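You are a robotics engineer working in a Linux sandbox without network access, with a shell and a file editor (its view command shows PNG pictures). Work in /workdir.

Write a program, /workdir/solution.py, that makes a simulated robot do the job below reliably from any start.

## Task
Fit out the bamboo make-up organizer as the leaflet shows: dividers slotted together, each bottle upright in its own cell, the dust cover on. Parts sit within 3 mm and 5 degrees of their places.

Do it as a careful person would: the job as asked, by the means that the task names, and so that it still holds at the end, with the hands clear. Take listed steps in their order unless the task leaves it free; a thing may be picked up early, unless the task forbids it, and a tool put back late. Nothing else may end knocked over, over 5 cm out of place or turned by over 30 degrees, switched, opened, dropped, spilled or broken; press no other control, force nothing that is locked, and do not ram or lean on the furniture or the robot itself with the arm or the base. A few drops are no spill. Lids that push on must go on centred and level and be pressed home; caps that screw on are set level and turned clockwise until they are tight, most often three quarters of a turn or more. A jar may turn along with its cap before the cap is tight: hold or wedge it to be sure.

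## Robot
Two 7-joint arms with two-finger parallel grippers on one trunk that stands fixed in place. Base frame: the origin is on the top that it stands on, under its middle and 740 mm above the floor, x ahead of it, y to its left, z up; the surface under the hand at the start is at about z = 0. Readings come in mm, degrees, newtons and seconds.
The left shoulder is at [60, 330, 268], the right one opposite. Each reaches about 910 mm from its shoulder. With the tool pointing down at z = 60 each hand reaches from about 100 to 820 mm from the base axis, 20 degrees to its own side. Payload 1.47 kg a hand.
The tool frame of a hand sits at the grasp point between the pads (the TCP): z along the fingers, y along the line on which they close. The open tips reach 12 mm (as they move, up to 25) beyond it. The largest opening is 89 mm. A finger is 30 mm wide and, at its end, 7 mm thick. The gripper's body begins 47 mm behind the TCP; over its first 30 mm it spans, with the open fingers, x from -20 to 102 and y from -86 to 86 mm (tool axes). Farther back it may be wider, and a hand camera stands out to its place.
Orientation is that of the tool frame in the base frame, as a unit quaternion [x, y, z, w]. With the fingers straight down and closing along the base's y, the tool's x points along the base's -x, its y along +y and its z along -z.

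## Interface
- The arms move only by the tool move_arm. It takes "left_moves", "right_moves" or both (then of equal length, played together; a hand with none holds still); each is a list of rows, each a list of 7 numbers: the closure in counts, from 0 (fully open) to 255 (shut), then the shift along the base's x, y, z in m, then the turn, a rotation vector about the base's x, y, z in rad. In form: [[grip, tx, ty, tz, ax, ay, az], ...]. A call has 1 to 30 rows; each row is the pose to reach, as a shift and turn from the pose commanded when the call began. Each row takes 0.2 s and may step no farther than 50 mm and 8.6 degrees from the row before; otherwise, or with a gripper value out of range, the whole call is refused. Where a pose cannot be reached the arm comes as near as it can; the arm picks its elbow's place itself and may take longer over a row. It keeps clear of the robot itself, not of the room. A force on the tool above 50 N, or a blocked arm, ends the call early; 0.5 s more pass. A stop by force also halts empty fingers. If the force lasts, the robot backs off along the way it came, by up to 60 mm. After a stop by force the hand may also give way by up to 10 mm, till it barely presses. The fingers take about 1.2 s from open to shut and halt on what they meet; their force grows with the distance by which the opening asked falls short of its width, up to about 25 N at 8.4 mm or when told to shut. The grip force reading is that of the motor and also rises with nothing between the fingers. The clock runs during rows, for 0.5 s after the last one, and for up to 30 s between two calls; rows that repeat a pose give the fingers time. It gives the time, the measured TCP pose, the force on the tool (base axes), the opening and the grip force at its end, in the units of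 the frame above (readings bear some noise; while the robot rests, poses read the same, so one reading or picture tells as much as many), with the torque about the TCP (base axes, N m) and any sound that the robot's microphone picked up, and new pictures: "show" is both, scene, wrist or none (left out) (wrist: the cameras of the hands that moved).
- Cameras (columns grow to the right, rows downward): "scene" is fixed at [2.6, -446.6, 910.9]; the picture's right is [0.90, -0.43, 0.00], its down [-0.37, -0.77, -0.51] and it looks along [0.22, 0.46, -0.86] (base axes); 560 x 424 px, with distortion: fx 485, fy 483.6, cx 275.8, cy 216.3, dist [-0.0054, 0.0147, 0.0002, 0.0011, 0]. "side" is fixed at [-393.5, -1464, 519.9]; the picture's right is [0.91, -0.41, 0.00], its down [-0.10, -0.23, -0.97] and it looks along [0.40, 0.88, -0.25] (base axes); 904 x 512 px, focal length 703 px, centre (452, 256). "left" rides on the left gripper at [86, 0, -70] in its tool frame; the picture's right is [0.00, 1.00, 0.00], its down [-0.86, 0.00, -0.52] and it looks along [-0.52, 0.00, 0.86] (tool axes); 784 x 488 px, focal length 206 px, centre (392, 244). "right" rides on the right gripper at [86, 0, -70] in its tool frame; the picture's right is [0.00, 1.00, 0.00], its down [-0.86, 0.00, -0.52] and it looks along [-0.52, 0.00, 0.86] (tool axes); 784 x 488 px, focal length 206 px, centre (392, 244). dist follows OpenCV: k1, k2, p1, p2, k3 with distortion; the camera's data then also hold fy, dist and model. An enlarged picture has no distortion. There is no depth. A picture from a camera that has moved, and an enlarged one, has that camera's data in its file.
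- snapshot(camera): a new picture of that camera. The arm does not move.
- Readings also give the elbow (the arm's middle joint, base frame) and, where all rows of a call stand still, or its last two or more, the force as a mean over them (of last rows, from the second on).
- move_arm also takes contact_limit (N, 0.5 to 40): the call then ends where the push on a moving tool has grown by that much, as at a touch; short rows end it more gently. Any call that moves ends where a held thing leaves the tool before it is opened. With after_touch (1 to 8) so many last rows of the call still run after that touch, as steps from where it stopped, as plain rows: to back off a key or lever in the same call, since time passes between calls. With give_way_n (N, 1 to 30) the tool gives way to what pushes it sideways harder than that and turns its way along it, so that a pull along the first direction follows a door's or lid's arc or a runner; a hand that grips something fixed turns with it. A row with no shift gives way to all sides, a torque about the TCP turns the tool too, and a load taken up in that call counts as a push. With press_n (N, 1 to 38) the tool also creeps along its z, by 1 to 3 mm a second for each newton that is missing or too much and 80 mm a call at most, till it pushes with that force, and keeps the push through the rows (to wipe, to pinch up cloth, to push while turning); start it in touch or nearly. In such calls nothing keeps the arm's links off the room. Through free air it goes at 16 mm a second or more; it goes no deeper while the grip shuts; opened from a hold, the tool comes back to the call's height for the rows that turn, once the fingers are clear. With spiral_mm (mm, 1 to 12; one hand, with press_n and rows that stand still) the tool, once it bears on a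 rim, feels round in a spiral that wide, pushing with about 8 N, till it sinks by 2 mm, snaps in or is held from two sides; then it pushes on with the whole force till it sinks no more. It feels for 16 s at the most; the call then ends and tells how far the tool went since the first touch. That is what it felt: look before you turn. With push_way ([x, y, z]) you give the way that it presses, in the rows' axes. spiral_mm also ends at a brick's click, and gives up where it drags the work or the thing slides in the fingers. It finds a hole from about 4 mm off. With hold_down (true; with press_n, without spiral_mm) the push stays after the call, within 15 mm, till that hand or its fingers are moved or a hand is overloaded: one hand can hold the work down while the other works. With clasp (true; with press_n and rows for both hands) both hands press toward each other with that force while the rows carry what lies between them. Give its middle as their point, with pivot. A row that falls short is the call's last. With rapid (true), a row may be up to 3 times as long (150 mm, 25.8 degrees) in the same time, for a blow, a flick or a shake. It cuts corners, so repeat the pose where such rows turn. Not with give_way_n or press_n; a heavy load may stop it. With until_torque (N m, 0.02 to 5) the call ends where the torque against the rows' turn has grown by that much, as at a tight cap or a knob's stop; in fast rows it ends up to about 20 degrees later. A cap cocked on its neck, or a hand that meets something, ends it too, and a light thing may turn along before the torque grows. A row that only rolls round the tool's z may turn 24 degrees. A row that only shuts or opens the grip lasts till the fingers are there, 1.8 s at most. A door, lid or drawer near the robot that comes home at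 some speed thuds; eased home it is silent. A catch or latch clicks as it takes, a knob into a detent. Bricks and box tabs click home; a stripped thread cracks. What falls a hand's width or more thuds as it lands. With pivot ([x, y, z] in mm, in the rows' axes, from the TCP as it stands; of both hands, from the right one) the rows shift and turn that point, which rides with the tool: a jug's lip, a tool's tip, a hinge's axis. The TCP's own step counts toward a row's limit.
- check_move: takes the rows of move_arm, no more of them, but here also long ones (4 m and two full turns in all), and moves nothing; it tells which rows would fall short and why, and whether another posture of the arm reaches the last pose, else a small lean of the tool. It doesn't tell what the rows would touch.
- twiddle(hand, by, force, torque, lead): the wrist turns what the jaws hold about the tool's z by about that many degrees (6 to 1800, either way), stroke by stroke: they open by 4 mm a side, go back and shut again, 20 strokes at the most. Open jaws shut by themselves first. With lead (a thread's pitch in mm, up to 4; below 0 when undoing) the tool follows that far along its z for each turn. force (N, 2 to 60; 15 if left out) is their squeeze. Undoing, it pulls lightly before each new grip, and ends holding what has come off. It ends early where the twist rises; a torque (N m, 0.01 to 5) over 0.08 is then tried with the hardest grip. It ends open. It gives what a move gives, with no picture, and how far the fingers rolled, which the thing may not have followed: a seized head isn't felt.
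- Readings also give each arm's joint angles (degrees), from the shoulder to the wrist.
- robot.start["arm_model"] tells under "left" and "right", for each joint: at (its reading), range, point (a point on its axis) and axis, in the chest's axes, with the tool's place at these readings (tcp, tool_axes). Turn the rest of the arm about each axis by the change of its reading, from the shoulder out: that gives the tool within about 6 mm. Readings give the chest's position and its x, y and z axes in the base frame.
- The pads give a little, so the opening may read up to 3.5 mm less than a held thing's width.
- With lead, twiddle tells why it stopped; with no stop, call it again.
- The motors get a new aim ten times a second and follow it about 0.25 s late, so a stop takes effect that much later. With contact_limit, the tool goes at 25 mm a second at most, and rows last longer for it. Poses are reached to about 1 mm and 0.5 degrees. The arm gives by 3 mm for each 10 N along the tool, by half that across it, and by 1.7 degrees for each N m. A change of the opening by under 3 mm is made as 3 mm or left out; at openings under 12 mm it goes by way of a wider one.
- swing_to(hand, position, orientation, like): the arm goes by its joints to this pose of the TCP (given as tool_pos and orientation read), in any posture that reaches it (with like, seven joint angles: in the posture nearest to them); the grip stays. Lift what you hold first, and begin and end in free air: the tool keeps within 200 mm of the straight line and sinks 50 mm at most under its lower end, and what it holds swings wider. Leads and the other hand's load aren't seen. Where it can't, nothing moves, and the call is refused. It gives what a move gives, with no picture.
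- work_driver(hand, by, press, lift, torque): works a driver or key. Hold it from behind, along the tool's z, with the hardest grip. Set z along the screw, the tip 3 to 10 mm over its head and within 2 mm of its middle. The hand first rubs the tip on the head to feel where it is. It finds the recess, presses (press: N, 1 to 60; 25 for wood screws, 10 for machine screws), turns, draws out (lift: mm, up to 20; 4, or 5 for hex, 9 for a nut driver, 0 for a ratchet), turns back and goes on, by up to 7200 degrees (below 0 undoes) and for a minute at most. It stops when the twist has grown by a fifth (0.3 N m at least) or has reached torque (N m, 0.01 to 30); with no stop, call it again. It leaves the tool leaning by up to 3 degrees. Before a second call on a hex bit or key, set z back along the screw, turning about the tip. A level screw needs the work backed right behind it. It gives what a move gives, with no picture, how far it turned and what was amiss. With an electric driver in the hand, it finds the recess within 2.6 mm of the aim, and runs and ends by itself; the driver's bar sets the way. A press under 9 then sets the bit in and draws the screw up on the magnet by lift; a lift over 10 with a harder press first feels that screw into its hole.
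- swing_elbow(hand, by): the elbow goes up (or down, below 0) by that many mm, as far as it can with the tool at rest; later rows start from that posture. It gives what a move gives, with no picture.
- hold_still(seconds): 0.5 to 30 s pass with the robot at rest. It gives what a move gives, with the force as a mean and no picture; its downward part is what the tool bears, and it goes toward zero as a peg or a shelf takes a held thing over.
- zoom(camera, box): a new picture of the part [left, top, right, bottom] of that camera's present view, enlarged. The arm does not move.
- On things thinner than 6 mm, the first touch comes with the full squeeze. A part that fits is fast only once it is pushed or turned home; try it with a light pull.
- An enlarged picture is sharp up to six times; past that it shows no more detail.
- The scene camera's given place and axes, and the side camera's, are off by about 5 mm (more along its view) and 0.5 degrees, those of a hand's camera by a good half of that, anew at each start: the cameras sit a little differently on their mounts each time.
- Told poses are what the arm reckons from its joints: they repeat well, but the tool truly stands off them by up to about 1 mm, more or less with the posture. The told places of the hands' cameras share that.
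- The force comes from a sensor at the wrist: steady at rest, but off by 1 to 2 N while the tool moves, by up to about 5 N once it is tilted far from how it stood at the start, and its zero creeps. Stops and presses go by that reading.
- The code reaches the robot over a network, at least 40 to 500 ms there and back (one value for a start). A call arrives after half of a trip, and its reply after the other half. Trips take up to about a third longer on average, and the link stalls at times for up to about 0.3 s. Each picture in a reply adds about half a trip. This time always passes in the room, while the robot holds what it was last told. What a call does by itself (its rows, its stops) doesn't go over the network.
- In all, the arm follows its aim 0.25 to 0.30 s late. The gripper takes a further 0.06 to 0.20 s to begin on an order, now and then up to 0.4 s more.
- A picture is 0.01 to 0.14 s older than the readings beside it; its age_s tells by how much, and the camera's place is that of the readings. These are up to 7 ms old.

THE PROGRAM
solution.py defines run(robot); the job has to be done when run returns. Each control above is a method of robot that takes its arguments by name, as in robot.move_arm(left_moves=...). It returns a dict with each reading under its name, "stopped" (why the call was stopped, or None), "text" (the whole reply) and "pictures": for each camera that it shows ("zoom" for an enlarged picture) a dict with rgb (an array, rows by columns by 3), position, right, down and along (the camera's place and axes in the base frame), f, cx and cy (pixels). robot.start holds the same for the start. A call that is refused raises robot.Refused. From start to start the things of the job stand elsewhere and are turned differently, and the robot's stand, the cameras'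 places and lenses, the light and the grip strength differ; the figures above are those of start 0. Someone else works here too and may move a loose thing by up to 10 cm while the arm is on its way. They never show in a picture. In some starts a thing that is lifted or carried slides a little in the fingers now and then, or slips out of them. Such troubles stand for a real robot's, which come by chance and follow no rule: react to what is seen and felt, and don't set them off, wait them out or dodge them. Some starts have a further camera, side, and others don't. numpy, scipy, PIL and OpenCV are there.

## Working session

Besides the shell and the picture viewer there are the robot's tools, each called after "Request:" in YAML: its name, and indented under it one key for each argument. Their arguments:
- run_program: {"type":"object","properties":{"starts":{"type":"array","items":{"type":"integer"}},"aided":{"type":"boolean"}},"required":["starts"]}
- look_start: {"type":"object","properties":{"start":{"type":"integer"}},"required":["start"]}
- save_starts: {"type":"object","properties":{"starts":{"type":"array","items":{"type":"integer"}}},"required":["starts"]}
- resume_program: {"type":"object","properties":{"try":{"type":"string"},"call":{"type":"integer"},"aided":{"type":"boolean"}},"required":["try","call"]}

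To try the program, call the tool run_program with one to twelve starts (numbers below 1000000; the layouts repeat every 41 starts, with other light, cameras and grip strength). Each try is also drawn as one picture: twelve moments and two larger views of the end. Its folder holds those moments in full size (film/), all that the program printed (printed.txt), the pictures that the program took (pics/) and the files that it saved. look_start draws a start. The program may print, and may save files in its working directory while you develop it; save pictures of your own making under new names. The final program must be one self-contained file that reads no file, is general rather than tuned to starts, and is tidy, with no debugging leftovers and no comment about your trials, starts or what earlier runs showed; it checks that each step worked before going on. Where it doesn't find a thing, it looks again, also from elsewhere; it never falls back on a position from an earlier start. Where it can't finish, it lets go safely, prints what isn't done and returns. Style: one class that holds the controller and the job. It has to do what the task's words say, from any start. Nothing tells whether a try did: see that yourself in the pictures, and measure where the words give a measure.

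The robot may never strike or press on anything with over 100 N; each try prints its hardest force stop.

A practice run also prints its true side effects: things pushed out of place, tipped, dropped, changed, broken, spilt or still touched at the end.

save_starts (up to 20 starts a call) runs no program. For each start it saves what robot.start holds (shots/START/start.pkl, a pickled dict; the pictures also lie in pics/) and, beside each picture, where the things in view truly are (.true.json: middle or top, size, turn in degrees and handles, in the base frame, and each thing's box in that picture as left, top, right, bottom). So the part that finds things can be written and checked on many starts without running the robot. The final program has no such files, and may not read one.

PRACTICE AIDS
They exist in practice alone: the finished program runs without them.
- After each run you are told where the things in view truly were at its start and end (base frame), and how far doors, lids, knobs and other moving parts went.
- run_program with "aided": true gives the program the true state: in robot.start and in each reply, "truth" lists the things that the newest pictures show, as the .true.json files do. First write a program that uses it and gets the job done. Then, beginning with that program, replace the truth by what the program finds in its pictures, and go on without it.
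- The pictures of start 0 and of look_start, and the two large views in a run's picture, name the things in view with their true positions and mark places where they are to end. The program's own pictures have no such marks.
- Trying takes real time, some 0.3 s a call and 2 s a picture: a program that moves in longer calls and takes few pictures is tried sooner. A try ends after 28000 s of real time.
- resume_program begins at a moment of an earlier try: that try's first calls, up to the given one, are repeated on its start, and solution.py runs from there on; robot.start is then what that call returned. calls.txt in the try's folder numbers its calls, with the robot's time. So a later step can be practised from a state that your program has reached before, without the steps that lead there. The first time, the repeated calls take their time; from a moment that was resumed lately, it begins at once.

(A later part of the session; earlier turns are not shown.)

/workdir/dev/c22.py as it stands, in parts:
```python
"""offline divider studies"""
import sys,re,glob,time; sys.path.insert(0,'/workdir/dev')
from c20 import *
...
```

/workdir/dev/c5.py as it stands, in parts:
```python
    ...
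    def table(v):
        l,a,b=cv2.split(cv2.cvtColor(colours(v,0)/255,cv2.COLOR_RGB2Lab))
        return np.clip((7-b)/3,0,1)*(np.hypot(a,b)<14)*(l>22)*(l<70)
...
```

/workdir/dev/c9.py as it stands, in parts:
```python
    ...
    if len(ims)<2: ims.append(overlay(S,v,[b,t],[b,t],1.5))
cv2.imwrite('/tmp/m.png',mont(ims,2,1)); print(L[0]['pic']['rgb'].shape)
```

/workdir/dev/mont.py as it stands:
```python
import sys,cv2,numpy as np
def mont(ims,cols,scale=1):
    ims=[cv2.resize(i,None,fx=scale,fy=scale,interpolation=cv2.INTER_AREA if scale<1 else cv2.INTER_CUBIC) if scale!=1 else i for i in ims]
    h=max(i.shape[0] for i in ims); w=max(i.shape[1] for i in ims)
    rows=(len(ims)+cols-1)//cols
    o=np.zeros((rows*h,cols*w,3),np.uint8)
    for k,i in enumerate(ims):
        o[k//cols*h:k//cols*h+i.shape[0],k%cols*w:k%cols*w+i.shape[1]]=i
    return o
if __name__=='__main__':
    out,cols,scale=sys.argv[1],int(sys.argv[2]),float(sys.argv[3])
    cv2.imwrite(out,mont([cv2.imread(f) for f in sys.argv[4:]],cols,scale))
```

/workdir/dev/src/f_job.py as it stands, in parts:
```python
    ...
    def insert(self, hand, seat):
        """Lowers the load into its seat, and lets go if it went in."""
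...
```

Request:
run_program:
  starts: [40,300,301,302,303,304,305,306]

```text
start 40: the program ran to its end; ended at 1126 s after 753 calls; force stops 0; side effects: none; picture: runs/033_start40/film.png
truly, at the start (base frame, mm): bamboo organizer middle [284.0, 140.0, 19.0], turned 176.0 degrees; long brown divider middle [275.0, 392.0, 23.0], turned -115.0 degrees; short cream divider middle [348.0, 359.0, 23.0], turned -115.0 degrees; long brown divider middle [312.0, 376.0, 23.0], turned -115.0 degrees; short cream divider middle [384.0, 342.0, 23.0], turned -115.0 degrees; brown foundation bottle middle [291.0, -67.0, 37.0], turned 88.0 degrees; beige foundation bottle middle [458.0, 140.0, 37.0], turned -33.0 degrees; cream foundation bottle middle [123.0, -41.0, 37.0], turned 101.0 degrees; purple nail lacquer bottle middle [467.0, 36.0, 35.0], turned 159.0 degrees; red nail lacquer bottle middle [376.0, -64.0, 35.0], turned 73.0 degrees; pink nail lacquer bottle middle [410.0, -198.0, 35.0], turned -35.0 degrees; green serum bottle middle [475.0, 224.0, 39.0], turned -173.0 degrees; orange serum bottle middle [282.0, -137.0, 39.0], turned 90.0 degrees; blue serum bottle middle [224.0, -55.0, 39.0], turned -61.0 degrees; clear dust cover middle [549.0, 394.0, 55.0], turned -25.0 degrees; organizer leaflet middle [687.0, 10.0, 133.0], turned -88.0 degrees
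truly, at the end (base frame, mm): bamboo organizer middle [285.0, 140.0, 19.0], turned 176.0 degrees; long brown divider middle [270.0, 141.0, 23.0], turned 86.0 degrees; short cream divider middle [283.0, 113.0, 23.0], turned 176.0 degrees; long brown divider middle [315.0, 138.0, 23.0], turned 86.0 degrees; short cream divider middle [286.0, 166.0, 23.0], turned 176.0 degrees; brown foundation bottle middle [330.0, 85.0, 45.0], turned 175.0 degrees; beige foundation bottle middle [334.0, 137.0, 45.0], turned -6.0 degrees; cream foundation bottle middle [337.0, 189.0, 45.0], turned 176.0 degrees; purple nail lacquer bottle middle [290.0, 87.0, 43.0], turned 176.0 degrees; red nail lacquer bottle middle [293.0, 139.0, 43.0], turned -4.0 degrees; pink nail lacquer bottle middle [296.0, 192.0, 43.0], turned -4.0 degrees; green serum bottle middle [240.0, 91.0, 47.0], turned 131.0 degrees; orange serum bottle middle [243.0, 143.0, 47.0], turned 132.0 degrees; blue serum bottle middle [247.0, 195.0, 47.0], turned -15.0 degrees; clear dust cover middle [284.0, 140.0, 63.0], turned -4.0 degrees

start 300: the program ran to its end; ended at 708 s after 246 calls; force stops 0; side effects: none; picture: runs/033_start300/film.png
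truly, at the start (base frame, mm): bamboo organizer middle [284.0, -6.0, 19.0], turned -137.0 degrees; long brown divider middle [174.0, 250.0, 23.0], turned -79.0 degrees; short cream divider middle [252.0, 266.0, 23.0], turned -79.0 degrees; long brown divider middle [213.0, 258.0, 23.0], turned -79.0 degrees; short cream divider middle [292.0, 274.0, 23.0], turned -79.0 degrees; brown foundation bottle middle [534.0, 59.0, 37.0], turned 107.0 degrees; beige foundation bottle middle [283.0, -215.0, 37.0], turned -98.0 degrees; cream foundation bottle middle [499.0, -13.0, 37.0], turned -17.0 degrees; purple nail lacquer bottle middle [455.0, -197.0, 35.0], turned 40.0 degrees; red nail lacquer bottle middle [502.0, -86.0, 35.0], turned 135.0 degrees; pink nail lacquer bottle middle [437.0, -281.0, 35.0], turned 77.0 degrees; green serum bottle middle [162.0, -368.0, 39.0], turned -146.0 degrees; orange serum bottle middle [53.0, -141.0, 39.0], turned 131.0 degrees; blue serum bottle middle [359.0, -206.0, 39.0], turned 106.0 degrees; clear dust cover middle [503.0, 280.0, 55.0], turned -85.0 degrees; divider holder middle [233.0, 262.0, 9.0], turned -79.0 degrees
truly, at the end (base frame, mm): bamboo organizer middle [284.0, -6.0, 19.0], turned -137.0 degrees; long brown divider middle [168.0, 249.0, 29.0], turned -79.0 degrees; short cream divider middle [253.0, 266.0, 23.0], turned -79.0 degrees; long brown divider middle [306.0, 15.0, 23.0], turned -47.0 degrees; short cream divider middle [292.0, 274.0, 23.0], turned -79.0 degrees; brown foundation bottle middle [534.0, 59.0, 37.0], turned 107.0 degrees; beige foundation bottle middle [283.0, -215.0, 37.0], turned -98.0 degrees; cream foundation bottle middle [499.0, -13.0, 37.0], turned -17.0 degrees; purple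 nail lacquer bottle middle [455.0, -197.0, 35.0], turned 40.0 degrees; red nail lacquer bottle middle [502.0, -86.0, 35.0], turned 135.0 degrees; pink nail lacquer bottle middle [437.0, -281.0, 35.0], turned 77.0 degrees; green serum bottle middle [162.0, -368.0, 39.0], turned -146.0 degrees; orange serum bottle middle [53.0, -141.0, 39.0], turned 131.0 degrees; blue serum bottle middle [359.0, -206.0, 39.0], turned 106.0 degrees; clear dust cover middle [503.0, 280.0, 55.0], turned -85.0 degrees
Stopped: the long divider 2 could not be seen closely. Not done: long divider 2, short divider 1, short divider 2, cream foundation, beige foundation, brown foundation, pink lacquer, red lacquer, purple lacquer, blue serum, orange serum, green serum, dust cover

start 301: the program ran to its end; ended at 981 s after 738 calls; force stops 0; side effects: none; picture: runs/033_start301/film.png
truly, at the start (base frame, mm): bamboo organizer middle [216.0, 23.0, 19.0], turned -89.0 degrees; long brown divider middle [210.0, 235.0, 23.0], turned -70.0 degrees; short cream divider middle [285.0, 263.0, 23.0], turned -70.0 degrees; long brown divider middle [247.0, 249.0, 23.0], turned -70.0 degrees; short cream divider middle [322.0, 277.0, 23.0], turned -70.0 degrees; brown foundation bottle middle [170.0, -258.0, 37.0], turned 120.0 degrees; beige foundation bottle middle [409.0, -183.0, 37.0], turned -157.0 degrees; cream foundation bottle middle [518.0, -140.0, 37.0], turned 72.0 degrees; purple nail lacquer bottle middle [287.0, -211.0, 35.0], turned -36.0 degrees; red nail lacquer bottle middle [409.0, 144.0, 35.0], turned -61.0 degrees; pink nail lacquer bottle middle [514.0, -47.0, 35.0], turned -81.0 degrees; green serum bottle middle [424.0, 24.0, 39.0], turned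 -11.0 degrees; orange serum bottle middle [208.0, -147.0, 39.0], turned -4.0 degrees; blue serum bottle middle [324.0, -300.0, 39.0], turned -9.0 degrees; clear dust cover middle [540.0, 319.0, 55.0], turned -100.0 degrees; divider holder middle [266.0, 256.0, 9.0], turned -70.0 degrees
truly, at the end (base frame, mm): bamboo organizer middle [216.0, 23.0, 19.0], turned -89.0 degrees; long brown divider middle [217.0, 9.0, 23.0], turned 1.0 degrees; short cream divider middle [243.0, 24.0, 23.0], turned -89.0 degrees; long brown divider middle [216.0, 54.0, 23.0], turned 1.0 degrees; short cream divider middle [190.0, 23.0, 23.0], turned -89.0 degrees; brown foundation bottle middle [268.0, 72.0, 45.0], turned 92.0 degrees; beige foundation bottle middle [216.0, 73.0, 45.0], turned -89.0 degrees; cream foundation bottle middle [162.0, 71.0, 45.0], turned 92.0 degrees; purple nail lacquer bottle middle [269.0, 33.0, 43.0], turned 92.0 degrees; red nail lacquer bottle middle [216.0, 31.0, 43.0], turned -88.0 degrees; pink nail lacquer bottle middle [163.0, 30.0, 43.0], turned -89.0 degrees; green serum bottle middle [270.0, -16.0, 47.0], turned -9.0 degrees; orange serum bottle middle [217.0, -18.0, 47.0], turned 26.0 degrees; blue serum bottle middle [164.0, -20.0, 47.0], turned 37.0 degrees; clear dust cover middle [217.0, 24.0, 63.0], turned -88.0 degrees

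start 302: the program ran to its end; ended at 981 s after 732 calls; force stops 0; side effects: none; picture: runs/033_start302/film.png
truly, at the start (base frame, mm): bamboo organizer middle [355.0, -147.0, 19.0], turned -172.0 degrees; long brown divider middle [141.0, 125.0, 23.0], turned -62.0 degrees; short cream divider middle [212.0, 162.0, 23.0], turned -62.0 degrees; long brown divider middle [176.0, 144.0, 23.0], turned -62.0 degrees; short cream divider middle [247.0, 181.0, 23.0], turned -62.0 degrees; brown foundation bottle middle [478.0, -415.0, 37.0], turned -72.0 degrees; beige foundation bottle middle [238.0, -326.0, 37.0], turned 5.0 degrees; cream foundation bottle middle [245.0, 31.0, 37.0], turned -153.0 degrees; purple nail lacquer bottle middle [397.0, -367.0, 35.0], turned 70.0 degrees; red nail lacquer bottle middle [177.0, -26.0, 35.0], turned -76.0 degrees; pink nail lacquer bottle middle [196.0, -204.0, 35.0], turned 14.0 degrees; green serum bottle middle [503.0, -274.0, 39.0], turned 24.0 degrees; orange serum bottle middle [149.0, -138.0, 39.0], turned 122.0 degrees; blue serum bottle middle [508.0, -81.0, 39.0], turned 32.0 degrees; clear dust cover middle [494.0, 212.0, 55.0], turned 88.0 degrees; organizer leaflet middle [664.0, -209.0, 133.0], turned -91.0 degrees
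truly, at the end (base frame, mm): bamboo organizer middle [356.0, -147.0, 19.0], turned -172.0 degrees; long brown divider middle [342.0, -149.0, 23.0], turned -82.0 degrees; short cream divider middle [360.0, -174.0, 23.0], turned -172.0 degrees; long brown divider middle [386.0, -143.0, 23.0], turned -81.0 degrees; short cream divider middle [352.0, -121.0, 23.0], turned -172.0 degrees; brown foundation bottle middle [412.0, -193.0, 45.0], turned 8.0 degrees; beige foundation bottle middle [405.0, -140.0, 45.0], turned 10.0 degrees; cream foundation bottle middle [397.0, -88.0, 45.0], turned -172.0 degrees; purple nail lacquer bottle middle [372.0, -198.0, 43.0], turned 8.0 degrees; red nail lacquer bottle middle [365.0, -146.0, 43.0], turned -172.0 degrees; pink nail lacquer bottle middle [357.0, -94.0, 43.0], turned 8.0 degrees; green serum bottle middle [323.0, -205.0, 47.0], turned 32.0 degrees; orange serum bottle middle [315.0, -153.0, 47.0], turned 87.0 degrees; blue serum bottle middle [307.0, -101.0, 47.0], turned 30.0 degrees; clear dust cover middle [357.0, -147.0, 63.0], turned 8.0 degrees

start 303: the program ran to its end; ended at 920 s after 417 calls; force stops 0; side effects: none; picture: runs/033_start303/film.png
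truly, at the start (base frame, mm): bamboo organizer middle [249.0, 37.0, 19.0], turned -92.0 degrees; long brown divider middle [221.0, 210.0, 23.0], turned -59.0 degrees; short cream divider middle [290.0, 250.0, 23.0], turned -59.0 degrees; long brown divider middle [255.0, 230.0, 23.0], turned -59.0 degrees; short cream divider middle [324.0, 271.0, 23.0], turned -59.0 degrees; beige foundation bottle middle [365.0, -90.0, 37.0], turned 44.0 degrees; cream foundation bottle middle [274.0, -142.0, 37.0], turned 13.0 degrees; purple nail lacquer bottle middle [413.0, -334.0, 35.0], turned 130.0 degrees; red nail lacquer bottle middle [507.0, -214.0, 35.0], turned 159.0 degrees; pink nail lacquer bottle middle [434.0, -103.0, 35.0], turned -20.0 degrees; green serum bottle middle [439.0, 73.0, 39.0], turned -80.0 degrees; orange serum bottle middle [257.0, -312.0, 39.0], turned 14.0 degrees; blue serum bottle middle [491.0, -281.0, 39.0], turned -157.0 degrees; clear dust cover middle [517.0, 267.0, 55.0], turned -73.0 degrees; divider holder middle [273.0, 240.0, 9.0], turned -59.0 degrees; organizer leaflet middle [692.0, -107.0, 133.0], turned -92.0 degrees
truly, at the end (base frame, mm): bamboo organizer middle [249.0, 36.0, 19.0], turned -92.0 degrees; long brown divider middle [249.0, 22.0, 23.0], turned -2.0 degrees; short cream divider middle [312.0, 264.0, 18.0], turned -60.0 degrees; long brown divider middle [251.0, 67.0, 23.0], turned -2.0 degrees; short cream divider middle [223.0, 37.0, 23.0], turned -92.0 degrees; brown foundation bottle middle [137.0, -157.0, 37.0], turned -38.0 degrees; beige foundation bottle middle [365.0, -90.0, 37.0], turned 44.0 degrees; cream foundation bottle middle [274.0, -142.0, 37.0], turned 13.0 degrees; purple nail lacquer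 bottle middle [413.0, -334.0, 35.0], turned 130.0 degrees; red nail lacquer bottle middle [507.0, -214.0, 35.0], turned 159.0 degrees; pink nail lacquer bottle middle [434.0, -103.0, 35.0], turned -20.0 degrees; green serum bottle middle [439.0, 73.0, 39.0], turned -80.0 degrees; orange serum bottle middle [257.0, -312.0, 39.0], turned 14.0 degrees; blue serum bottle middle [491.0, -281.0, 39.0], turned -157.0 degrees; clear dust cover middle [517.0, 267.0, 55.0], turned -73.0 degrees
Stopped: the short divider 2 would not go into its place. Not done: short divider 2, cream foundation, beige foundation, brown foundation, pink lacquer, red lacquer, purple lacquer, blue serum, orange serum, green serum, dust cover

start 304: the program ran to its end; ended at 1160 s after 648 calls; force stops 0; side effects: og blue broken; picture: runs/033_start304/film.png
truly, at the start (base frame, mm): bamboo organizer middle [352.0, 127.0, 19.0], turned 104.0 degrees; long brown divider middle [260.0, 374.0, 23.0], turned -85.0 degrees; short cream divider middle [340.0, 381.0, 23.0], turned -85.0 degrees; long brown divider middle [300.0, 378.0, 23.0], turned -85.0 degrees; short cream divider middle [380.0, 385.0, 23.0], turned -85.0 degrees; brown foundation bottle middle [205.0, 12.0, 37.0], turned -12.0 degrees; beige foundation bottle middle [268.0, -73.0, 37.0], turned 81.0 degrees; cream foundation bottle middle [140.0, 179.0, 37.0], turned -106.0 degrees; purple nail lacquer bottle middle [357.0, -100.0, 35.0], turned -111.0 degrees; red nail lacquer bottle middle [300.0, -194.0, 35.0], turned -42.0 degrees; pink nail lacquer bottle middle [471.0, -86.0, 35.0], turned -27.0 degrees; green serum bottle middle [168.0, -150.0, 39.0], turned 85.0 degrees; orange serum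 bottle middle [321.0, -278.0, 39.0], turned 116.0 degrees; blue serum bottle middle [385.0, -290.0, 39.0], turned 171.0 degrees; clear dust cover middle [550.0, 456.0, 55.0], turned 54.0 degrees; organizer leaflet middle [656.0, 102.0, 133.0], turned -96.0 degrees
truly, at the end (base frame, mm): bamboo organizer middle [353.0, 127.0, 19.0], turned 104.0 degrees; long brown divider middle [349.0, 141.0, 23.0], turned -166.0 degrees; short cream divider middle [327.0, 121.0, 23.0], turned 104.0 degrees; long brown divider middle [361.0, 98.0, 23.0], turned -166.0 degrees; short cream divider middle [379.0, 134.0, 23.0], turned 104.0 degrees; brown foundation bottle middle [313.0, 67.0, 45.0], turned -75.0 degrees; beige foundation bottle middle [364.0, 79.0, 45.0], turned 104.0 degrees; cream foundation bottle middle [416.0, 92.0, 45.0], turned -76.0 degrees; purple nail lacquer bottle middle [305.0, 107.0, 43.0], turned -76.0 degrees; red nail lacquer bottle middle [355.0, 119.0, 43.0], turned -76.0 degrees; pink nail lacquer bottle middle [406.0, 133.0, 43.0], turned -75.0 degrees; green serum bottle middle [168.0, -150.0, 39.0], turned 85.0 degrees; orange serum bottle middle [321.0, -278.0, 39.0], turned 116.0 degrees; blue serum bottle middle [10799.0, -4002.0, -60701.0], turned 90.0 degrees; clear dust cover middle [550.0, 456.0, 55.0], turned 54.0 degrees
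Stopped: the blue serum would not go into its place. Not done: blue serum, orange serum, green serum, dust cover

start 305: the program ran to its end; ended at 995 s after 752 calls; force stops 0; side effects: none; picture: runs/033_start305/film.png
truly, at the start (base frame, mm): bamboo organizer middle [227.0, 134.0, 19.0], turned 73.0 degrees; long brown divider middle [190.0, 352.0, 23.0], turned -78.0 degrees; short cream divider middle [268.0, 368.0, 23.0], turned -78.0 degrees; long brown divider middle [229.0, 360.0, 23.0], turned -78.0 degrees; short cream divider middle [307.0, 377.0, 23.0], turned -78.0 degrees; brown foundation bottle middle [486.0, -249.0, 37.0], turned 94.0 degrees; beige foundation bottle middle [384.0, 18.0, 37.0], turned -140.0 degrees; cream foundation bottle middle [173.0, -112.0, 37.0], turned 23.0 degrees; purple nail lacquer bottle middle [217.0, -8.0, 35.0], turned -24.0 degrees; red nail lacquer bottle middle [266.0, -313.0, 35.0], turned 180.0 degrees; pink nail lacquer bottle middle [414.0, 93.0, 35.0], turned 58.0 degrees; green serum bottle middle [491.0, 222.0, 39.0], turned 178.0 degrees; orange serum bottle middle [130.0, -177.0, 39.0], turned 78.0 degrees; blue serum bottle middle [427.0, -163.0, 39.0], turned 123.0 degrees; clear dust cover middle [489.0, 388.0, 55.0], turned -90.0 degrees; organizer leaflet middle [674.0, -5.0, 133.0], turned -88.0 degrees
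truly, at the end (base frame, mm): bamboo organizer middle [228.0, 133.0, 19.0], turned 73.0 degrees; long brown divider middle [232.0, 147.0, 23.0], turned -17.0 degrees; short cream divider middle [202.0, 141.0, 23.0], turned 73.0 degrees; long brown divider middle [219.0, 104.0, 23.0], turned 163.0 degrees; short cream divider middle [253.0, 125.0, 23.0], turned 73.0 degrees; brown foundation bottle middle [164.0, 103.0, 45.0], turned 72.0 degrees; beige foundation bottle middle [213.0, 87.0, 45.0], turned -108.0 degrees; cream foundation bottle middle [264.0, 71.0, 45.0], turned 73.0 degrees; purple nail lacquer bottle middle [175.0, 141.0, 43.0], turned -107.0 degrees; red nail lacquer bottle middle [225.0, 126.0, 43.0], turned -106.0 degrees; pink nail lacquer bottle middle [277.0, 110.0, 43.0], turned 73.0 degrees; green serum bottle middle [189.0, 188.0, 47.0], turned 156.0 degrees; orange serum bottle middle [240.0, 172.0, 47.0], turned 15.0 degrees; blue serum bottle middle [290.0, 157.0, 47.0], turned 149.0 degrees; clear dust cover middle [228.0, 133.0, 63.0], turned -108.0 degrees

start 306: the program ran to its end; ended at 953 s after 750 calls; force stops 0; side effects: none; picture: runs/033_start306/film.png
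truly, at the start (base frame, mm): bamboo organizer middle [371.0, 41.0, 19.0], turned -84.0 degrees; long brown divider middle [197.0, 237.0, 23.0], turned -98.0 degrees; short cream divider middle [276.0, 225.0, 23.0], turned -98.0 degrees; long brown divider middle [237.0, 231.0, 23.0], turned -98.0 degrees; short cream divider middle [316.0, 220.0, 23.0], turned -98.0 degrees; brown foundation bottle middle [281.0, -344.0, 37.0], turned 8.0 degrees; beige foundation bottle middle [492.0, -173.0, 37.0], turned 88.0 degrees; cream foundation bottle middle [337.0, -355.0, 37.0], turned -101.0 degrees; purple nail lacquer bottle middle [338.0, -430.0, 35.0], turned -153.0 degrees; red nail lacquer bottle middle [267.0, -225.0, 35.0], turned -7.0 degrees; pink nail lacquer bottle middle [470.0, -103.0, 35.0], turned -177.0 degrees; green serum bottle middle [274.0, -119.0, 39.0], turned 42.0 degrees; orange serum bottle middle [78.0, -215.0, 39.0], turned -30.0 degrees; blue serum bottle middle [396.0, -128.0, 39.0], turned -18.0 degrees; clear dust cover middle [568.0, 306.0, 55.0], turned 35.0 degrees; divider holder middle [257.0, 228.0, 9.0], turned -98.0 degrees
truly, at the end (base frame, mm): bamboo organizer middle [370.0, 41.0, 19.0], turned -84.0 degrees; long brown divider middle [372.0, 26.0, 23.0], turned 6.0 degrees; short cream divider middle [397.0, 43.0, 23.0], turned -84.0 degrees; long brown divider middle [367.0, 71.0, 23.0], turned 6.0 degrees; short cream divider middle [344.0, 38.0, 23.0], turned -84.0 degrees; brown foundation bottle middle [419.0, 94.0, 45.0], turned 95.0 degrees; beige foundation bottle middle [365.0, 89.0, 45.0], turned 95.0 degrees; cream foundation bottle middle [314.0, 84.0, 45.0], turned -84.0 degrees; purple nail lacquer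 bottle middle [423.0, 54.0, 43.0], turned -85.0 degrees; red nail lacquer bottle middle [370.0, 49.0, 43.0], turned 94.0 degrees; pink nail lacquer bottle middle [316.0, 43.0, 43.0], turned -85.0 degrees; green serum bottle middle [427.0, 5.0, 47.0], turned 46.0 degrees; orange serum bottle middle [374.0, 0.0, 47.0], turned -30.0 degrees; blue serum bottle middle [321.0, -5.0, 47.0], turned -10.0 degrees; clear dust cover middle [370.0, 42.0, 63.0], turned -84.0 degrees
```

```bash
cd /workdir
for s in 300 303 304; do ls runs/033_start$s/pics | grep png | wc -l; done; ls runs/033_start304/pics | grep png | sed -n '108,125p' | tr '\n' ' '; cat runs/033_start304/pics/$(ls runs/033_start304/pics | grep json | tail -1) | head -c 600; grep -v "s move_arm$\|s zoom$\|s check_move$\|s swing_elbow$" runs/033_start304/calls.txt | head
```

```text
61
76
135
568_zoom.png 574_zoom.png 579_zoom.png 581_zoom.png 585_zoom.png 586_zoom.png 589_zoom.png 590_zoom.png 605_zoom.png 606_zoom.png 609_zoom.png 610_zoom.png 616_zoom.png 623_zoom.png 626_zoom.png 630_zoom.png 631_zoom.png 642_zoom.png {"position": [623.3, -75.1, 268.3], "right": [0.4126, -0.9109, -0.0058], "down": [-0.7773, -0.3554, 0.5192], "along": [-0.4749, -0.2097, -0.8547], "f": 818.9, "cx": 364.2, "cy": 611.0, "age_s": 0.023}
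```

View /workdir/runs/033_start304/film.png

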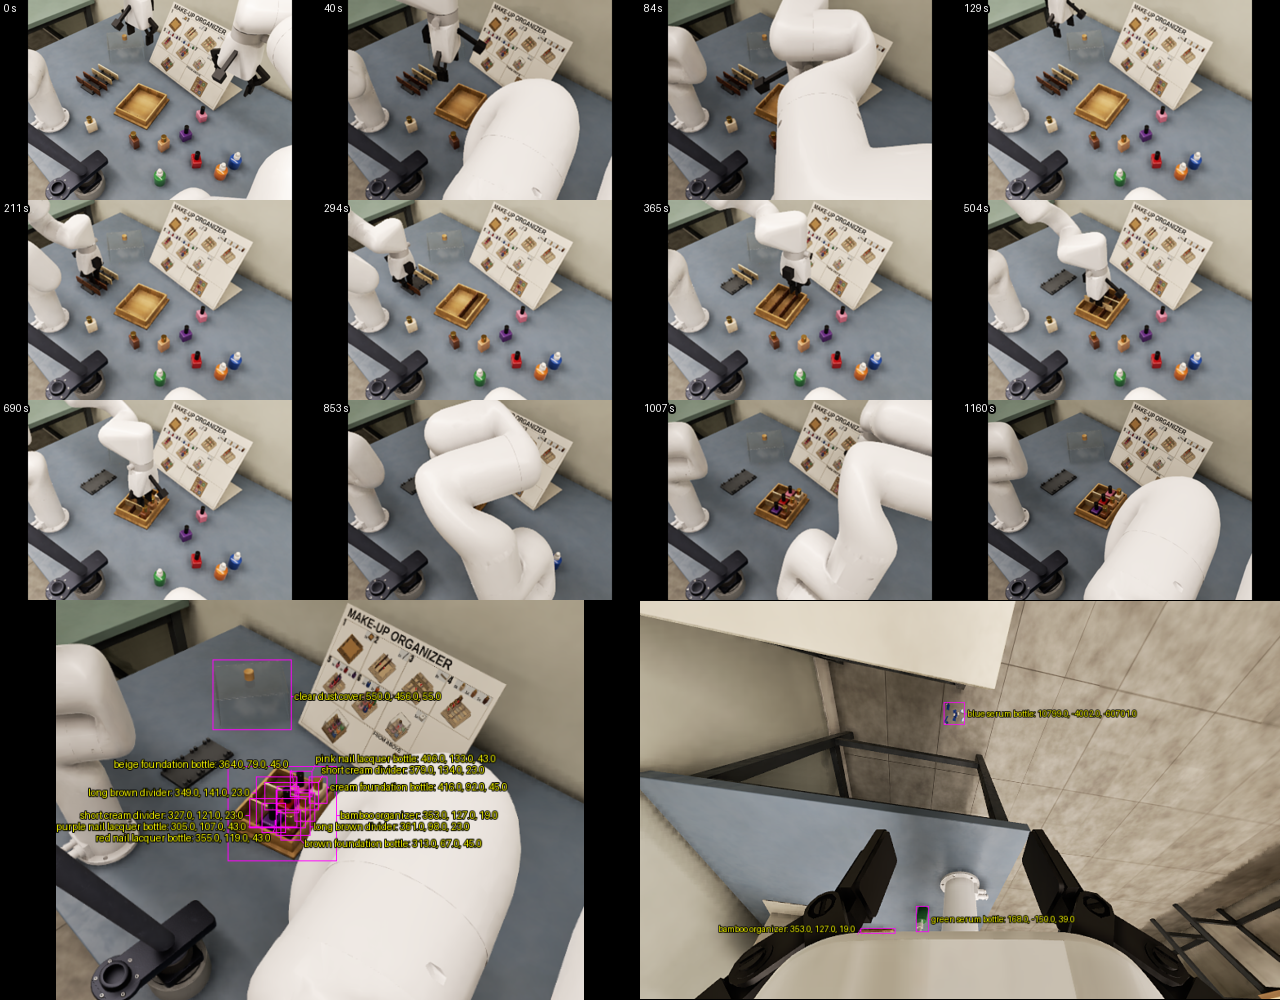

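```bash
cd /workdir; cat > dev/pics.py <<'E'
"""pics.py run first last [step]: montage of a try's own pictures by call number"""
import sys,glob,cv2,json; sys.path.insert(0,'/workdir/dev')
from mont import mont
d='/workdir/runs/'+sys.argv[1]; a,b=int(sys.argv[2]),int(sys.argv[3]); T={int(l.split()[0]):l.split()[1] for l in open(d+'/calls.txt') if l[0].isdigit()}
F=[f for f in sorted(glob.glob(d+'/pics/*zoom.png')) if a<=int(f.split('/')[-1][:3])<=b][::int((sys.argv+[1])[4])]; ims=[]
for f in F:
    im=cv2.imread(f); n=int(f.split('/')[-1][:3]); p=json.load(open(f[:-3]+'json'))['position']
    cv2.putText(im,'%d %ss %s'%(n,T.get(n),[round(x) for x in p]),(5,30),0,1,(0,0,255),2); ims.append(im)
n=len(ims); c=2 if n<=4 else 3 if n<=9 else 4
cv2.imwrite('/tmp/m.png',mont(ims,c,{2:.8,3:.55,4:.42}[c])); print(n)
E
ls runs/033_start304/pics | grep png | sed -n '104,135p' | tr '\n' ' '; python3 dev/pics.py 033_start304 535 600
```

```text
545_zoom.png 563_zoom.png 564_zoom.png 567_zoom.png 568_zoom.png 574_zoom.png 579_zoom.png 581_zoom.png 585_zoom.png 586_zoom.png 589_zoom.png 590_zoom.png 605_zoom.png 606_zoom.png 609_zoom.png 610_zoom.png 616_zoom.png 623_zoom.png 626_zoom.png 630_zoom.png 631_zoom.png 642_zoom.png 645_zoom.png 654_zoom.png 659_zoom.png 665_zoom.png 670_zoom.png 675_zoom.png 681_zoom.png 686_zoom.png 691_zoom.png 697_zoom.png 16
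```

View /tmp/m.png

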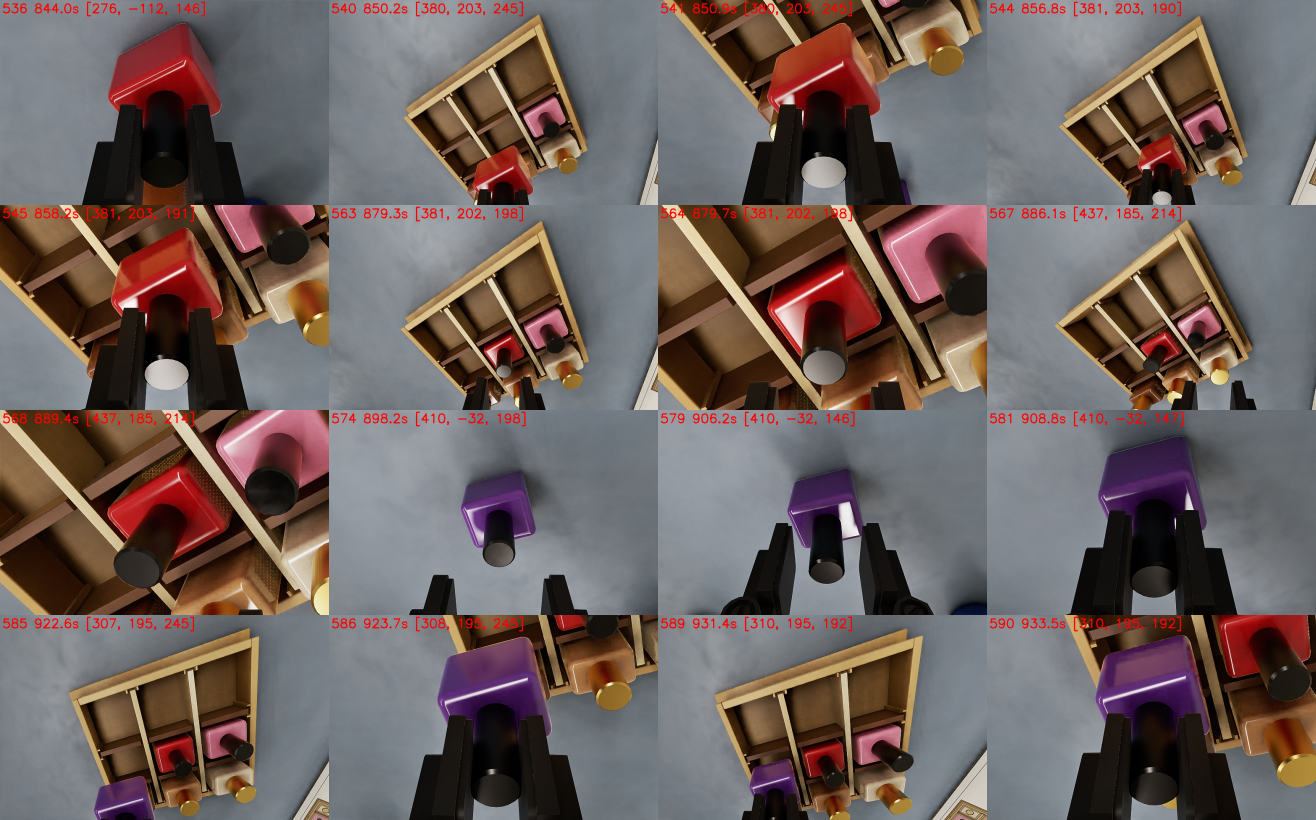

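```bash
cd /workdir; python3 dev/pics.py 033_start304 616 659; sed -n 560,600p runs/033_start304/calls.txt | tr '\n' ';' | cut -c1-300; python3 - <<'E'
L=open('/workdir/runs/033_start304/calls.txt').read().split('\n'); print(L[:3], len(L))
E
```

```text
9
560 876.5 s zoom;561 878.3 s swing_elbow;562 878.8 s check_move;563 879.3 s check_move;564 879.7 s check_move;565 884.0 s move_arm;566 884.4 s zoom;567 886.1 s move_arm;568 889.4 s move_arm;569 890.9 s move_arm;570 892.4 s move_arm;571 893.9 s move_arm;572 895.4 s move_arm;573 895.8 s zoom;574 898.2
['1 4.4 s move_arm', '2 5.9 s move_arm', '3 6.3 s check_move'] 649
```

View /tmp/m.png

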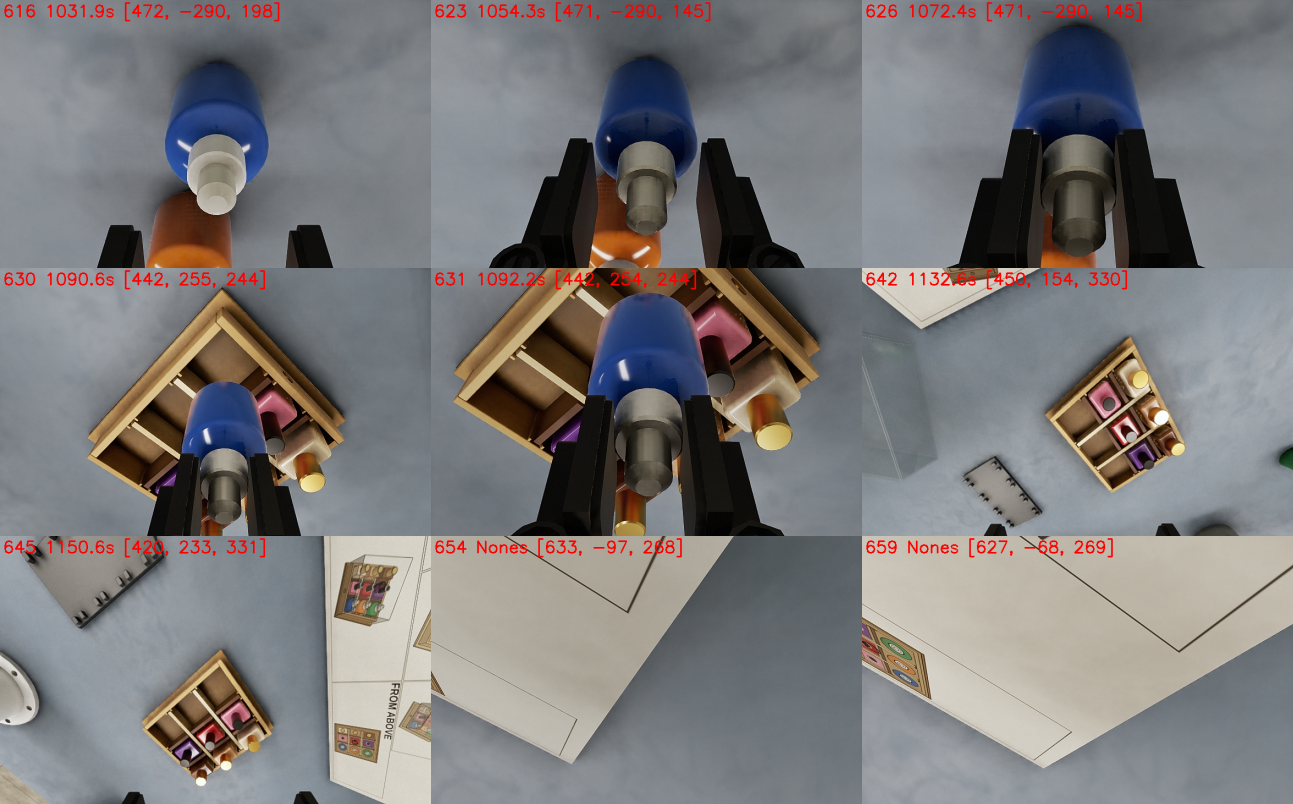

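```bash
cd /workdir; python3 - <<'E'
import re
s=open('dev/pics.py').read()
s=s.replace("T={int(l.split()[0]):l.split()[1] for l in open(d+'/calls.txt') if l[0].isdigit()}","Z=[l.split() for l in open(d+'/calls.txt') if l.endswith('zoom\\n')]; T={int(f.split('/')[-1][:3]):'c'+z[0]+' '+z[1] for f,z in zip(sorted(glob.glob(d+'/pics/*zoom.png')),Z)}")
open('dev/pics.py','w').write(s)
import glob
d='runs/033_start304'; Z=[l.split() for l in open(d+'/calls.txt') if l.endswith('zoom\n')]; F=sorted(glob.glob(d+'/pics/*zoom.png')); print(len(Z),len(F))
print([(f[-12:-9],z[0],z[1]) for f,z in zip(F,Z)][-16:])
E
sed -n 575,604p runs/033_start304/calls.txt | tr '\n' ';'; cp solution.py dev/final_033.py
```

```text
131 131
[('616', '566', '884.4'), ('623', '573', '895.8'), ('626', '575', '898.5'), ('630', '579', '906.2'), ('631', '580', '906.9'), ('642', '591', '933.8'), ('645', '594', '943.5'), ('654', '602', '962.4'), ('659', '607', '986.1'), ('665', '612', '1010.3'), ('670', '617', '1032.3'), ('675', '622', '1052.8'), ('681', '627', '1072.7'), ('686', '632', '1092.6'), ('691', '637', '1112.8'), ('697', '642', '1132.6')]
575 898.5 s zoom;576 901.0 s move_arm;577 901.5 s check_move;578 905.8 s move_arm;579 906.2 s zoom;580 906.9 s zoom;581 908.8 s move_arm;582 912.0 s move_arm;583 912.5 s check_move;584 917.6 s move_arm;585 922.6 s move_arm;586 923.7 s move_arm;587 925.0 s swing_elbow;588 925.5 s check_move;589 931.4 s move_arm;590 933.5 s move_arm;591 933.8 s zoom;592 939.2 s check_move;593 943.1 s move_arm;594 943.5 s zoom;595 945.0 s check_move;596 949.9 s move_arm;597 952.2 s move_arm;598 953.8 s swing_elbow;599 954.2 s check_move;600 960.1 s move_arm;601 962.0 s move_arm;602 962.4 s zoom;603 964.5 s swing_elbow;604 971.6 s swing_elbow;
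```

```bash
cd /workdir; cat > solution.py <<'E'
def run(robot):
    print(robot.start['text'][:420])
    for k in range(7):
        r = robot.snapshot(camera='scene')
        print(r.get('time_s'), [(t['centre'], t['tilt'], t['yaw']) for t in r.get('truth', []) if 'blue' in t['name']])
        robot.hold_still(seconds=0.5)
E
```

```text
(no output)
```

Request:
resume_program:
  try: "033_start304"
  call: 582
  aided: true

```text
start 304: the program ran to its end; ended at 926 s after 14 calls; force stops 0; side effects: og blue is still touched; picture: runs/034_start304/film.png
truly, at the start (base frame, mm): bamboo organizer middle [352.0, 127.0, 19.0], turned 104.0 degrees; long brown divider middle [260.0, 374.0, 23.0], turned -85.0 degrees; short cream divider middle [340.0, 381.0, 23.0], turned -85.0 degrees; long brown divider middle [300.0, 378.0, 23.0], turned -85.0 degrees; short cream divider middle [380.0, 385.0, 23.0], turned -85.0 degrees; brown foundation bottle middle [205.0, 12.0, 37.0], turned -12.0 degrees; beige foundation bottle middle [268.0, -73.0, 37.0], turned 81.0 degrees; cream foundation bottle middle [140.0, 179.0, 37.0], turned -106.0 degrees; purple nail lacquer bottle middle [357.0, -100.0, 35.0], turned -111.0 degrees; red nail lacquer bottle middle [300.0, -194.0, 35.0], turned -42.0 degrees; pink nail lacquer bottle middle [471.0, -86.0, 35.0], turned -27.0 degrees; green serum bottle middle [168.0, -150.0, 39.0], turned 85.0 degrees; orange serum bottle middle [321.0, -278.0, 39.0], turned 116.0 degrees; blue serum bottle middle [385.0, -290.0, 39.0], turned 171.0 degrees; clear dust cover middle [550.0, 456.0, 55.0], turned 54.0 degrees; organizer leaflet middle [656.0, 102.0, 133.0], turned -96.0 degrees
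truly, at the end (base frame, mm): bamboo organizer middle [353.0, 127.0, 19.0], turned 104.0 degrees; long brown divider middle [349.0, 141.0, 23.0], turned -166.0 degrees; short cream divider middle [327.0, 121.0, 23.0], turned 104.0 degrees; long brown divider middle [361.0, 98.0, 23.0], turned -166.0 degrees; short cream divider middle [379.0, 134.0, 23.0], turned 104.0 degrees; brown foundation bottle middle [313.0, 67.0, 45.0], turned -75.0 degrees; beige foundation bottle middle [364.0, 79.0, 45.0], turned 104.0 degrees; cream foundation bottle middle [416.0, 92.0, 45.0], turned -76.0 degrees; purple nail lacquer bottle middle [305.0, 107.0, 43.0], turned -76.0 degrees; red nail lacquer bottle middle [355.0, 119.0, 43.0], turned -76.0 degrees; pink nail lacquer bottle middle [406.0, 133.0, 43.0], turned -75.0 degrees; green serum bottle middle [168.0, -150.0, 39.0], turned 85.0 degrees; orange serum bottle middle [321.0, -278.0, 39.0], turned 116.0 degrees; blue serum bottle middle [395.0, 179.0, 73.0], turned -134.0 degrees; clear dust cover middle [550.0, 456.0, 55.0], turned 54.0 degrees; divider holder middle [319.0, 379.0, 9.0], turned -85.0 degrees
time_s: 912.0
left_tool_pos: [135.0, 753.1, 259.6]
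left_orientation: [0.766, 0.643, 0.003, -0.002]
left_contact_force: [-0.1, -0.3, 0.0]
left_moment: [0.04, -0.02, -0.01]
left_opening: 24.8
left_gripper_force: 0.1
left_joint angles: [-23.6, -15.1, -51.5, 121.2, -12.7, 68.4, 10.5]
left_elbow: [1.9, 350.1, 558.8]
right_tool_pos: [393.9, 178.3, 127.3]
right_orientation: [0.88, 0.475, -0.002, 0.004]
right_contact_force: 
None [([395.0, 179.0, 73.0], 2, -134.0)]
None [([395.0, 179.0, 73.0], 2, -134.0)]
None [([395.0, 179.0, 73.0], 2, -134.0)]
None [([395.0, 179.0, 73.0], 2, -134.0)]
None [([395.0, 179.0, 73.0], 2, -134.0)]
None [([395.0, 179.0, 73.0], 2, -134.0)]
None [([395.0, 179.0, 73.0], 2, -134.0)]
```

```bash
cd /workdir; cat > solution.py <<'E'
def run(robot):
    print(robot.start['text'][395:])
    robot.snapshot(camera='right')
    robot.zoom(camera='right', box=[300, 150, 490, 400])
E
```

```text
(no output)
```

Request:
resume_program:
  try: "033_start304"
  call: 582

```text
start 304: the program ran to its end; ended at 913 s after 2 calls; force stops 0; side effects: og blue is still touched; picture: runs/035_start304/film.png
truly, at the start (base frame, mm): bamboo organizer middle [352.0, 127.0, 19.0], turned 104.0 degrees; long brown divider middle [260.0, 374.0, 23.0], turned -85.0 degrees; short cream divider middle [340.0, 381.0, 23.0], turned -85.0 degrees; long brown divider middle [300.0, 378.0, 23.0], turned -85.0 degrees; short cream divider middle [380.0, 385.0, 23.0], turned -85.0 degrees; brown foundation bottle middle [205.0, 12.0, 37.0], turned -12.0 degrees; beige foundation bottle middle [268.0, -73.0, 37.0], turned 81.0 degrees; cream foundation bottle middle [140.0, 179.0, 37.0], turned -106.0 degrees; purple nail lacquer bottle middle [357.0, -100.0, 35.0], turned -111.0 degrees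; red nail lacquer bottle middle [300.0, -194.0, 35.0], turned -42.0 degrees; pink nail lacquer bottle middle [471.0, -86.0, 35.0], turned -27.0 degrees; green serum bottle middle [168.0, -150.0, 39.0], turned 85.0 degrees; orange serum bottle middle [321.0, -278.0, 39.0], turned 116.0 degrees; blue serum bottle middle [385.0, -290.0, 39.0], turned 171.0 degrees; clear dust cover middle [550.0, 456.0, 55.0], turned 54.0 degrees; organizer leaflet middle [656.0, 102.0, 133.0], turned -96.0 degrees
truly, at the end (base frame, mm): bamboo organizer middle [353.0, 127.0, 19.0], turned 104.0 degrees; long brown divider middle [349.0, 141.0, 23.0], turned -166.0 degrees; short cream divider middle [327.0, 121.0, 23.0], turned 104.0 degrees; long brown divider middle [361.0, 98.0, 23.0], turned -166.0 degrees; short cream divider middle [379.0, 134.0, 23.0], turned 104.0 degrees; brown foundation bottle middle [313.0, 67.0, 45.0], turned -75.0 degrees; beige foundation bottle middle [364.0, 79.0, 45.0], turned 104.0 degrees; cream foundation bottle middle [416.0, 92.0, 45.0], turned -76.0 degrees; purple nail lacquer bottle middle [305.0, 107.0, 43.0], turned -76.0 degrees; red nail lacquer bottle middle [355.0, 119.0, 43.0], turned -76.0 degrees; pink nail lacquer bottle middle [406.0, 133.0, 43.0], turned -75.0 degrees; green serum bottle middle [168.0, -150.0, 39.0], turned 85.0 degrees; orange serum bottle middle [321.0, -278.0, 39.0], turned 116.0 degrees; blue serum bottle middle [394.0, 180.0, 83.0], turned -134.0 degrees; clear dust cover middle [550.0, 456.0, 55.0], turned 54.0 degrees; divider holder middle [319.0, 379.0, 9.0], turned -85.0 degrees
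04]
right_contact_force: [-0.5, 0.5, -0.1]
right_moment: [-0.08, -0.08, 0.02]
right_opening: 19.5
right_gripper_force: 27.9
right_joint angles: [-99.8, -36.2, 149.7, 88.4, 19.5, 61.1, -11.6]
right_elbow: [122.1, -127.9, 477.9]
right joints allow a turn about the tool's z of: [200.0, -170.0]
chest position: [0.0, -0.0, 267.9]
chest axes: [[1.0, 0.0, 0.0], [0.0, 1.0, 0.0], [0.0, 0.0, 1.0]]
```

```bash
cd /workdir
cat > solution.py <<'E'
def run(robot):
    print(robot.start['right_tool_pos'], robot.start['right_opening'])
E
python3 dev/pics.py 033_start300 150 200; ls runs/033_start300/pics | grep zoom.png | cut -c1-3 | tr '\n' ' '
```

```text
8
014 017 021 026 029 039 043 046 051 054 060 063 067 070 081 085 088 092 096 106 109 123 126 128 133 134 137 138 175 176 182 186 188 192 196 199 203 206 211 216 221 224 227 231 234 239 244 248 252 255 259 262 267 272 276 279 283 
```

Request:
resume_program:
  try: "033_start304"
  call: 586

```text
start 304: the program ran to its end; ended at 924 s after 0 calls; force stops 0; side effects: og blue is still touched; picture: runs/036_start304/film.png
truly, at the start (base frame, mm): bamboo organizer middle [352.0, 127.0, 19.0], turned 104.0 degrees; long brown divider middle [260.0, 374.0, 23.0], turned -85.0 degrees; short cream divider middle [340.0, 381.0, 23.0], turned -85.0 degrees; long brown divider middle [300.0, 378.0, 23.0], turned -85.0 degrees; short cream divider middle [380.0, 385.0, 23.0], turned -85.0 degrees; brown foundation bottle middle [205.0, 12.0, 37.0], turned -12.0 degrees; beige foundation bottle middle [268.0, -73.0, 37.0], turned 81.0 degrees; cream foundation bottle middle [140.0, 179.0, 37.0], turned -106.0 degrees; purple nail lacquer bottle middle [357.0, -100.0, 35.0], turned -111.0 degrees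; red nail lacquer bottle middle [300.0, -194.0, 35.0], turned -42.0 degrees; pink nail lacquer bottle middle [471.0, -86.0, 35.0], turned -27.0 degrees; green serum bottle middle [168.0, -150.0, 39.0], turned 85.0 degrees; orange serum bottle middle [321.0, -278.0, 39.0], turned 116.0 degrees; blue serum bottle middle [385.0, -290.0, 39.0], turned 171.0 degrees; clear dust cover middle [550.0, 456.0, 55.0], turned 54.0 degrees; organizer leaflet middle [656.0, 102.0, 133.0], turned -96.0 degrees
truly, at the end (base frame, mm): bamboo organizer middle [353.0, 127.0, 19.0], turned 104.0 degrees; long brown divider middle [349.0, 141.0, 23.0], turned -166.0 degrees; short cream divider middle [327.0, 121.0, 23.0], turned 104.0 degrees; long brown divider middle [361.0, 98.0, 23.0], turned -166.0 degrees; short cream divider middle [379.0, 134.0, 23.0], turned 104.0 degrees; brown foundation bottle middle [313.0, 67.0, 45.0], turned -75.0 degrees; beige foundation bottle middle [364.0, 79.0, 45.0], turned 104.0 degrees; cream foundation bottle middle [416.0, 92.0, 45.0], turned -76.0 degrees; purple nail lacquer bottle middle [305.0, 107.0, 43.0], turned -76.0 degrees; red nail lacquer bottle middle [355.0, 119.0, 43.0], turned -76.0 degrees; pink nail lacquer bottle middle [406.0, 133.0, 43.0], turned -75.0 degrees; green serum bottle middle [168.0, -150.0, 39.0], turned 85.0 degrees; orange serum bottle middle [321.0, -278.0, 39.0], turned 116.0 degrees; blue serum bottle middle [135.0, -755.0, 206.0], turned 89.0 degrees; clear dust cover middle [550.0, 456.0, 55.0], turned 54.0 degrees
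[135.4, -753.5, 259.6] 12.5
```

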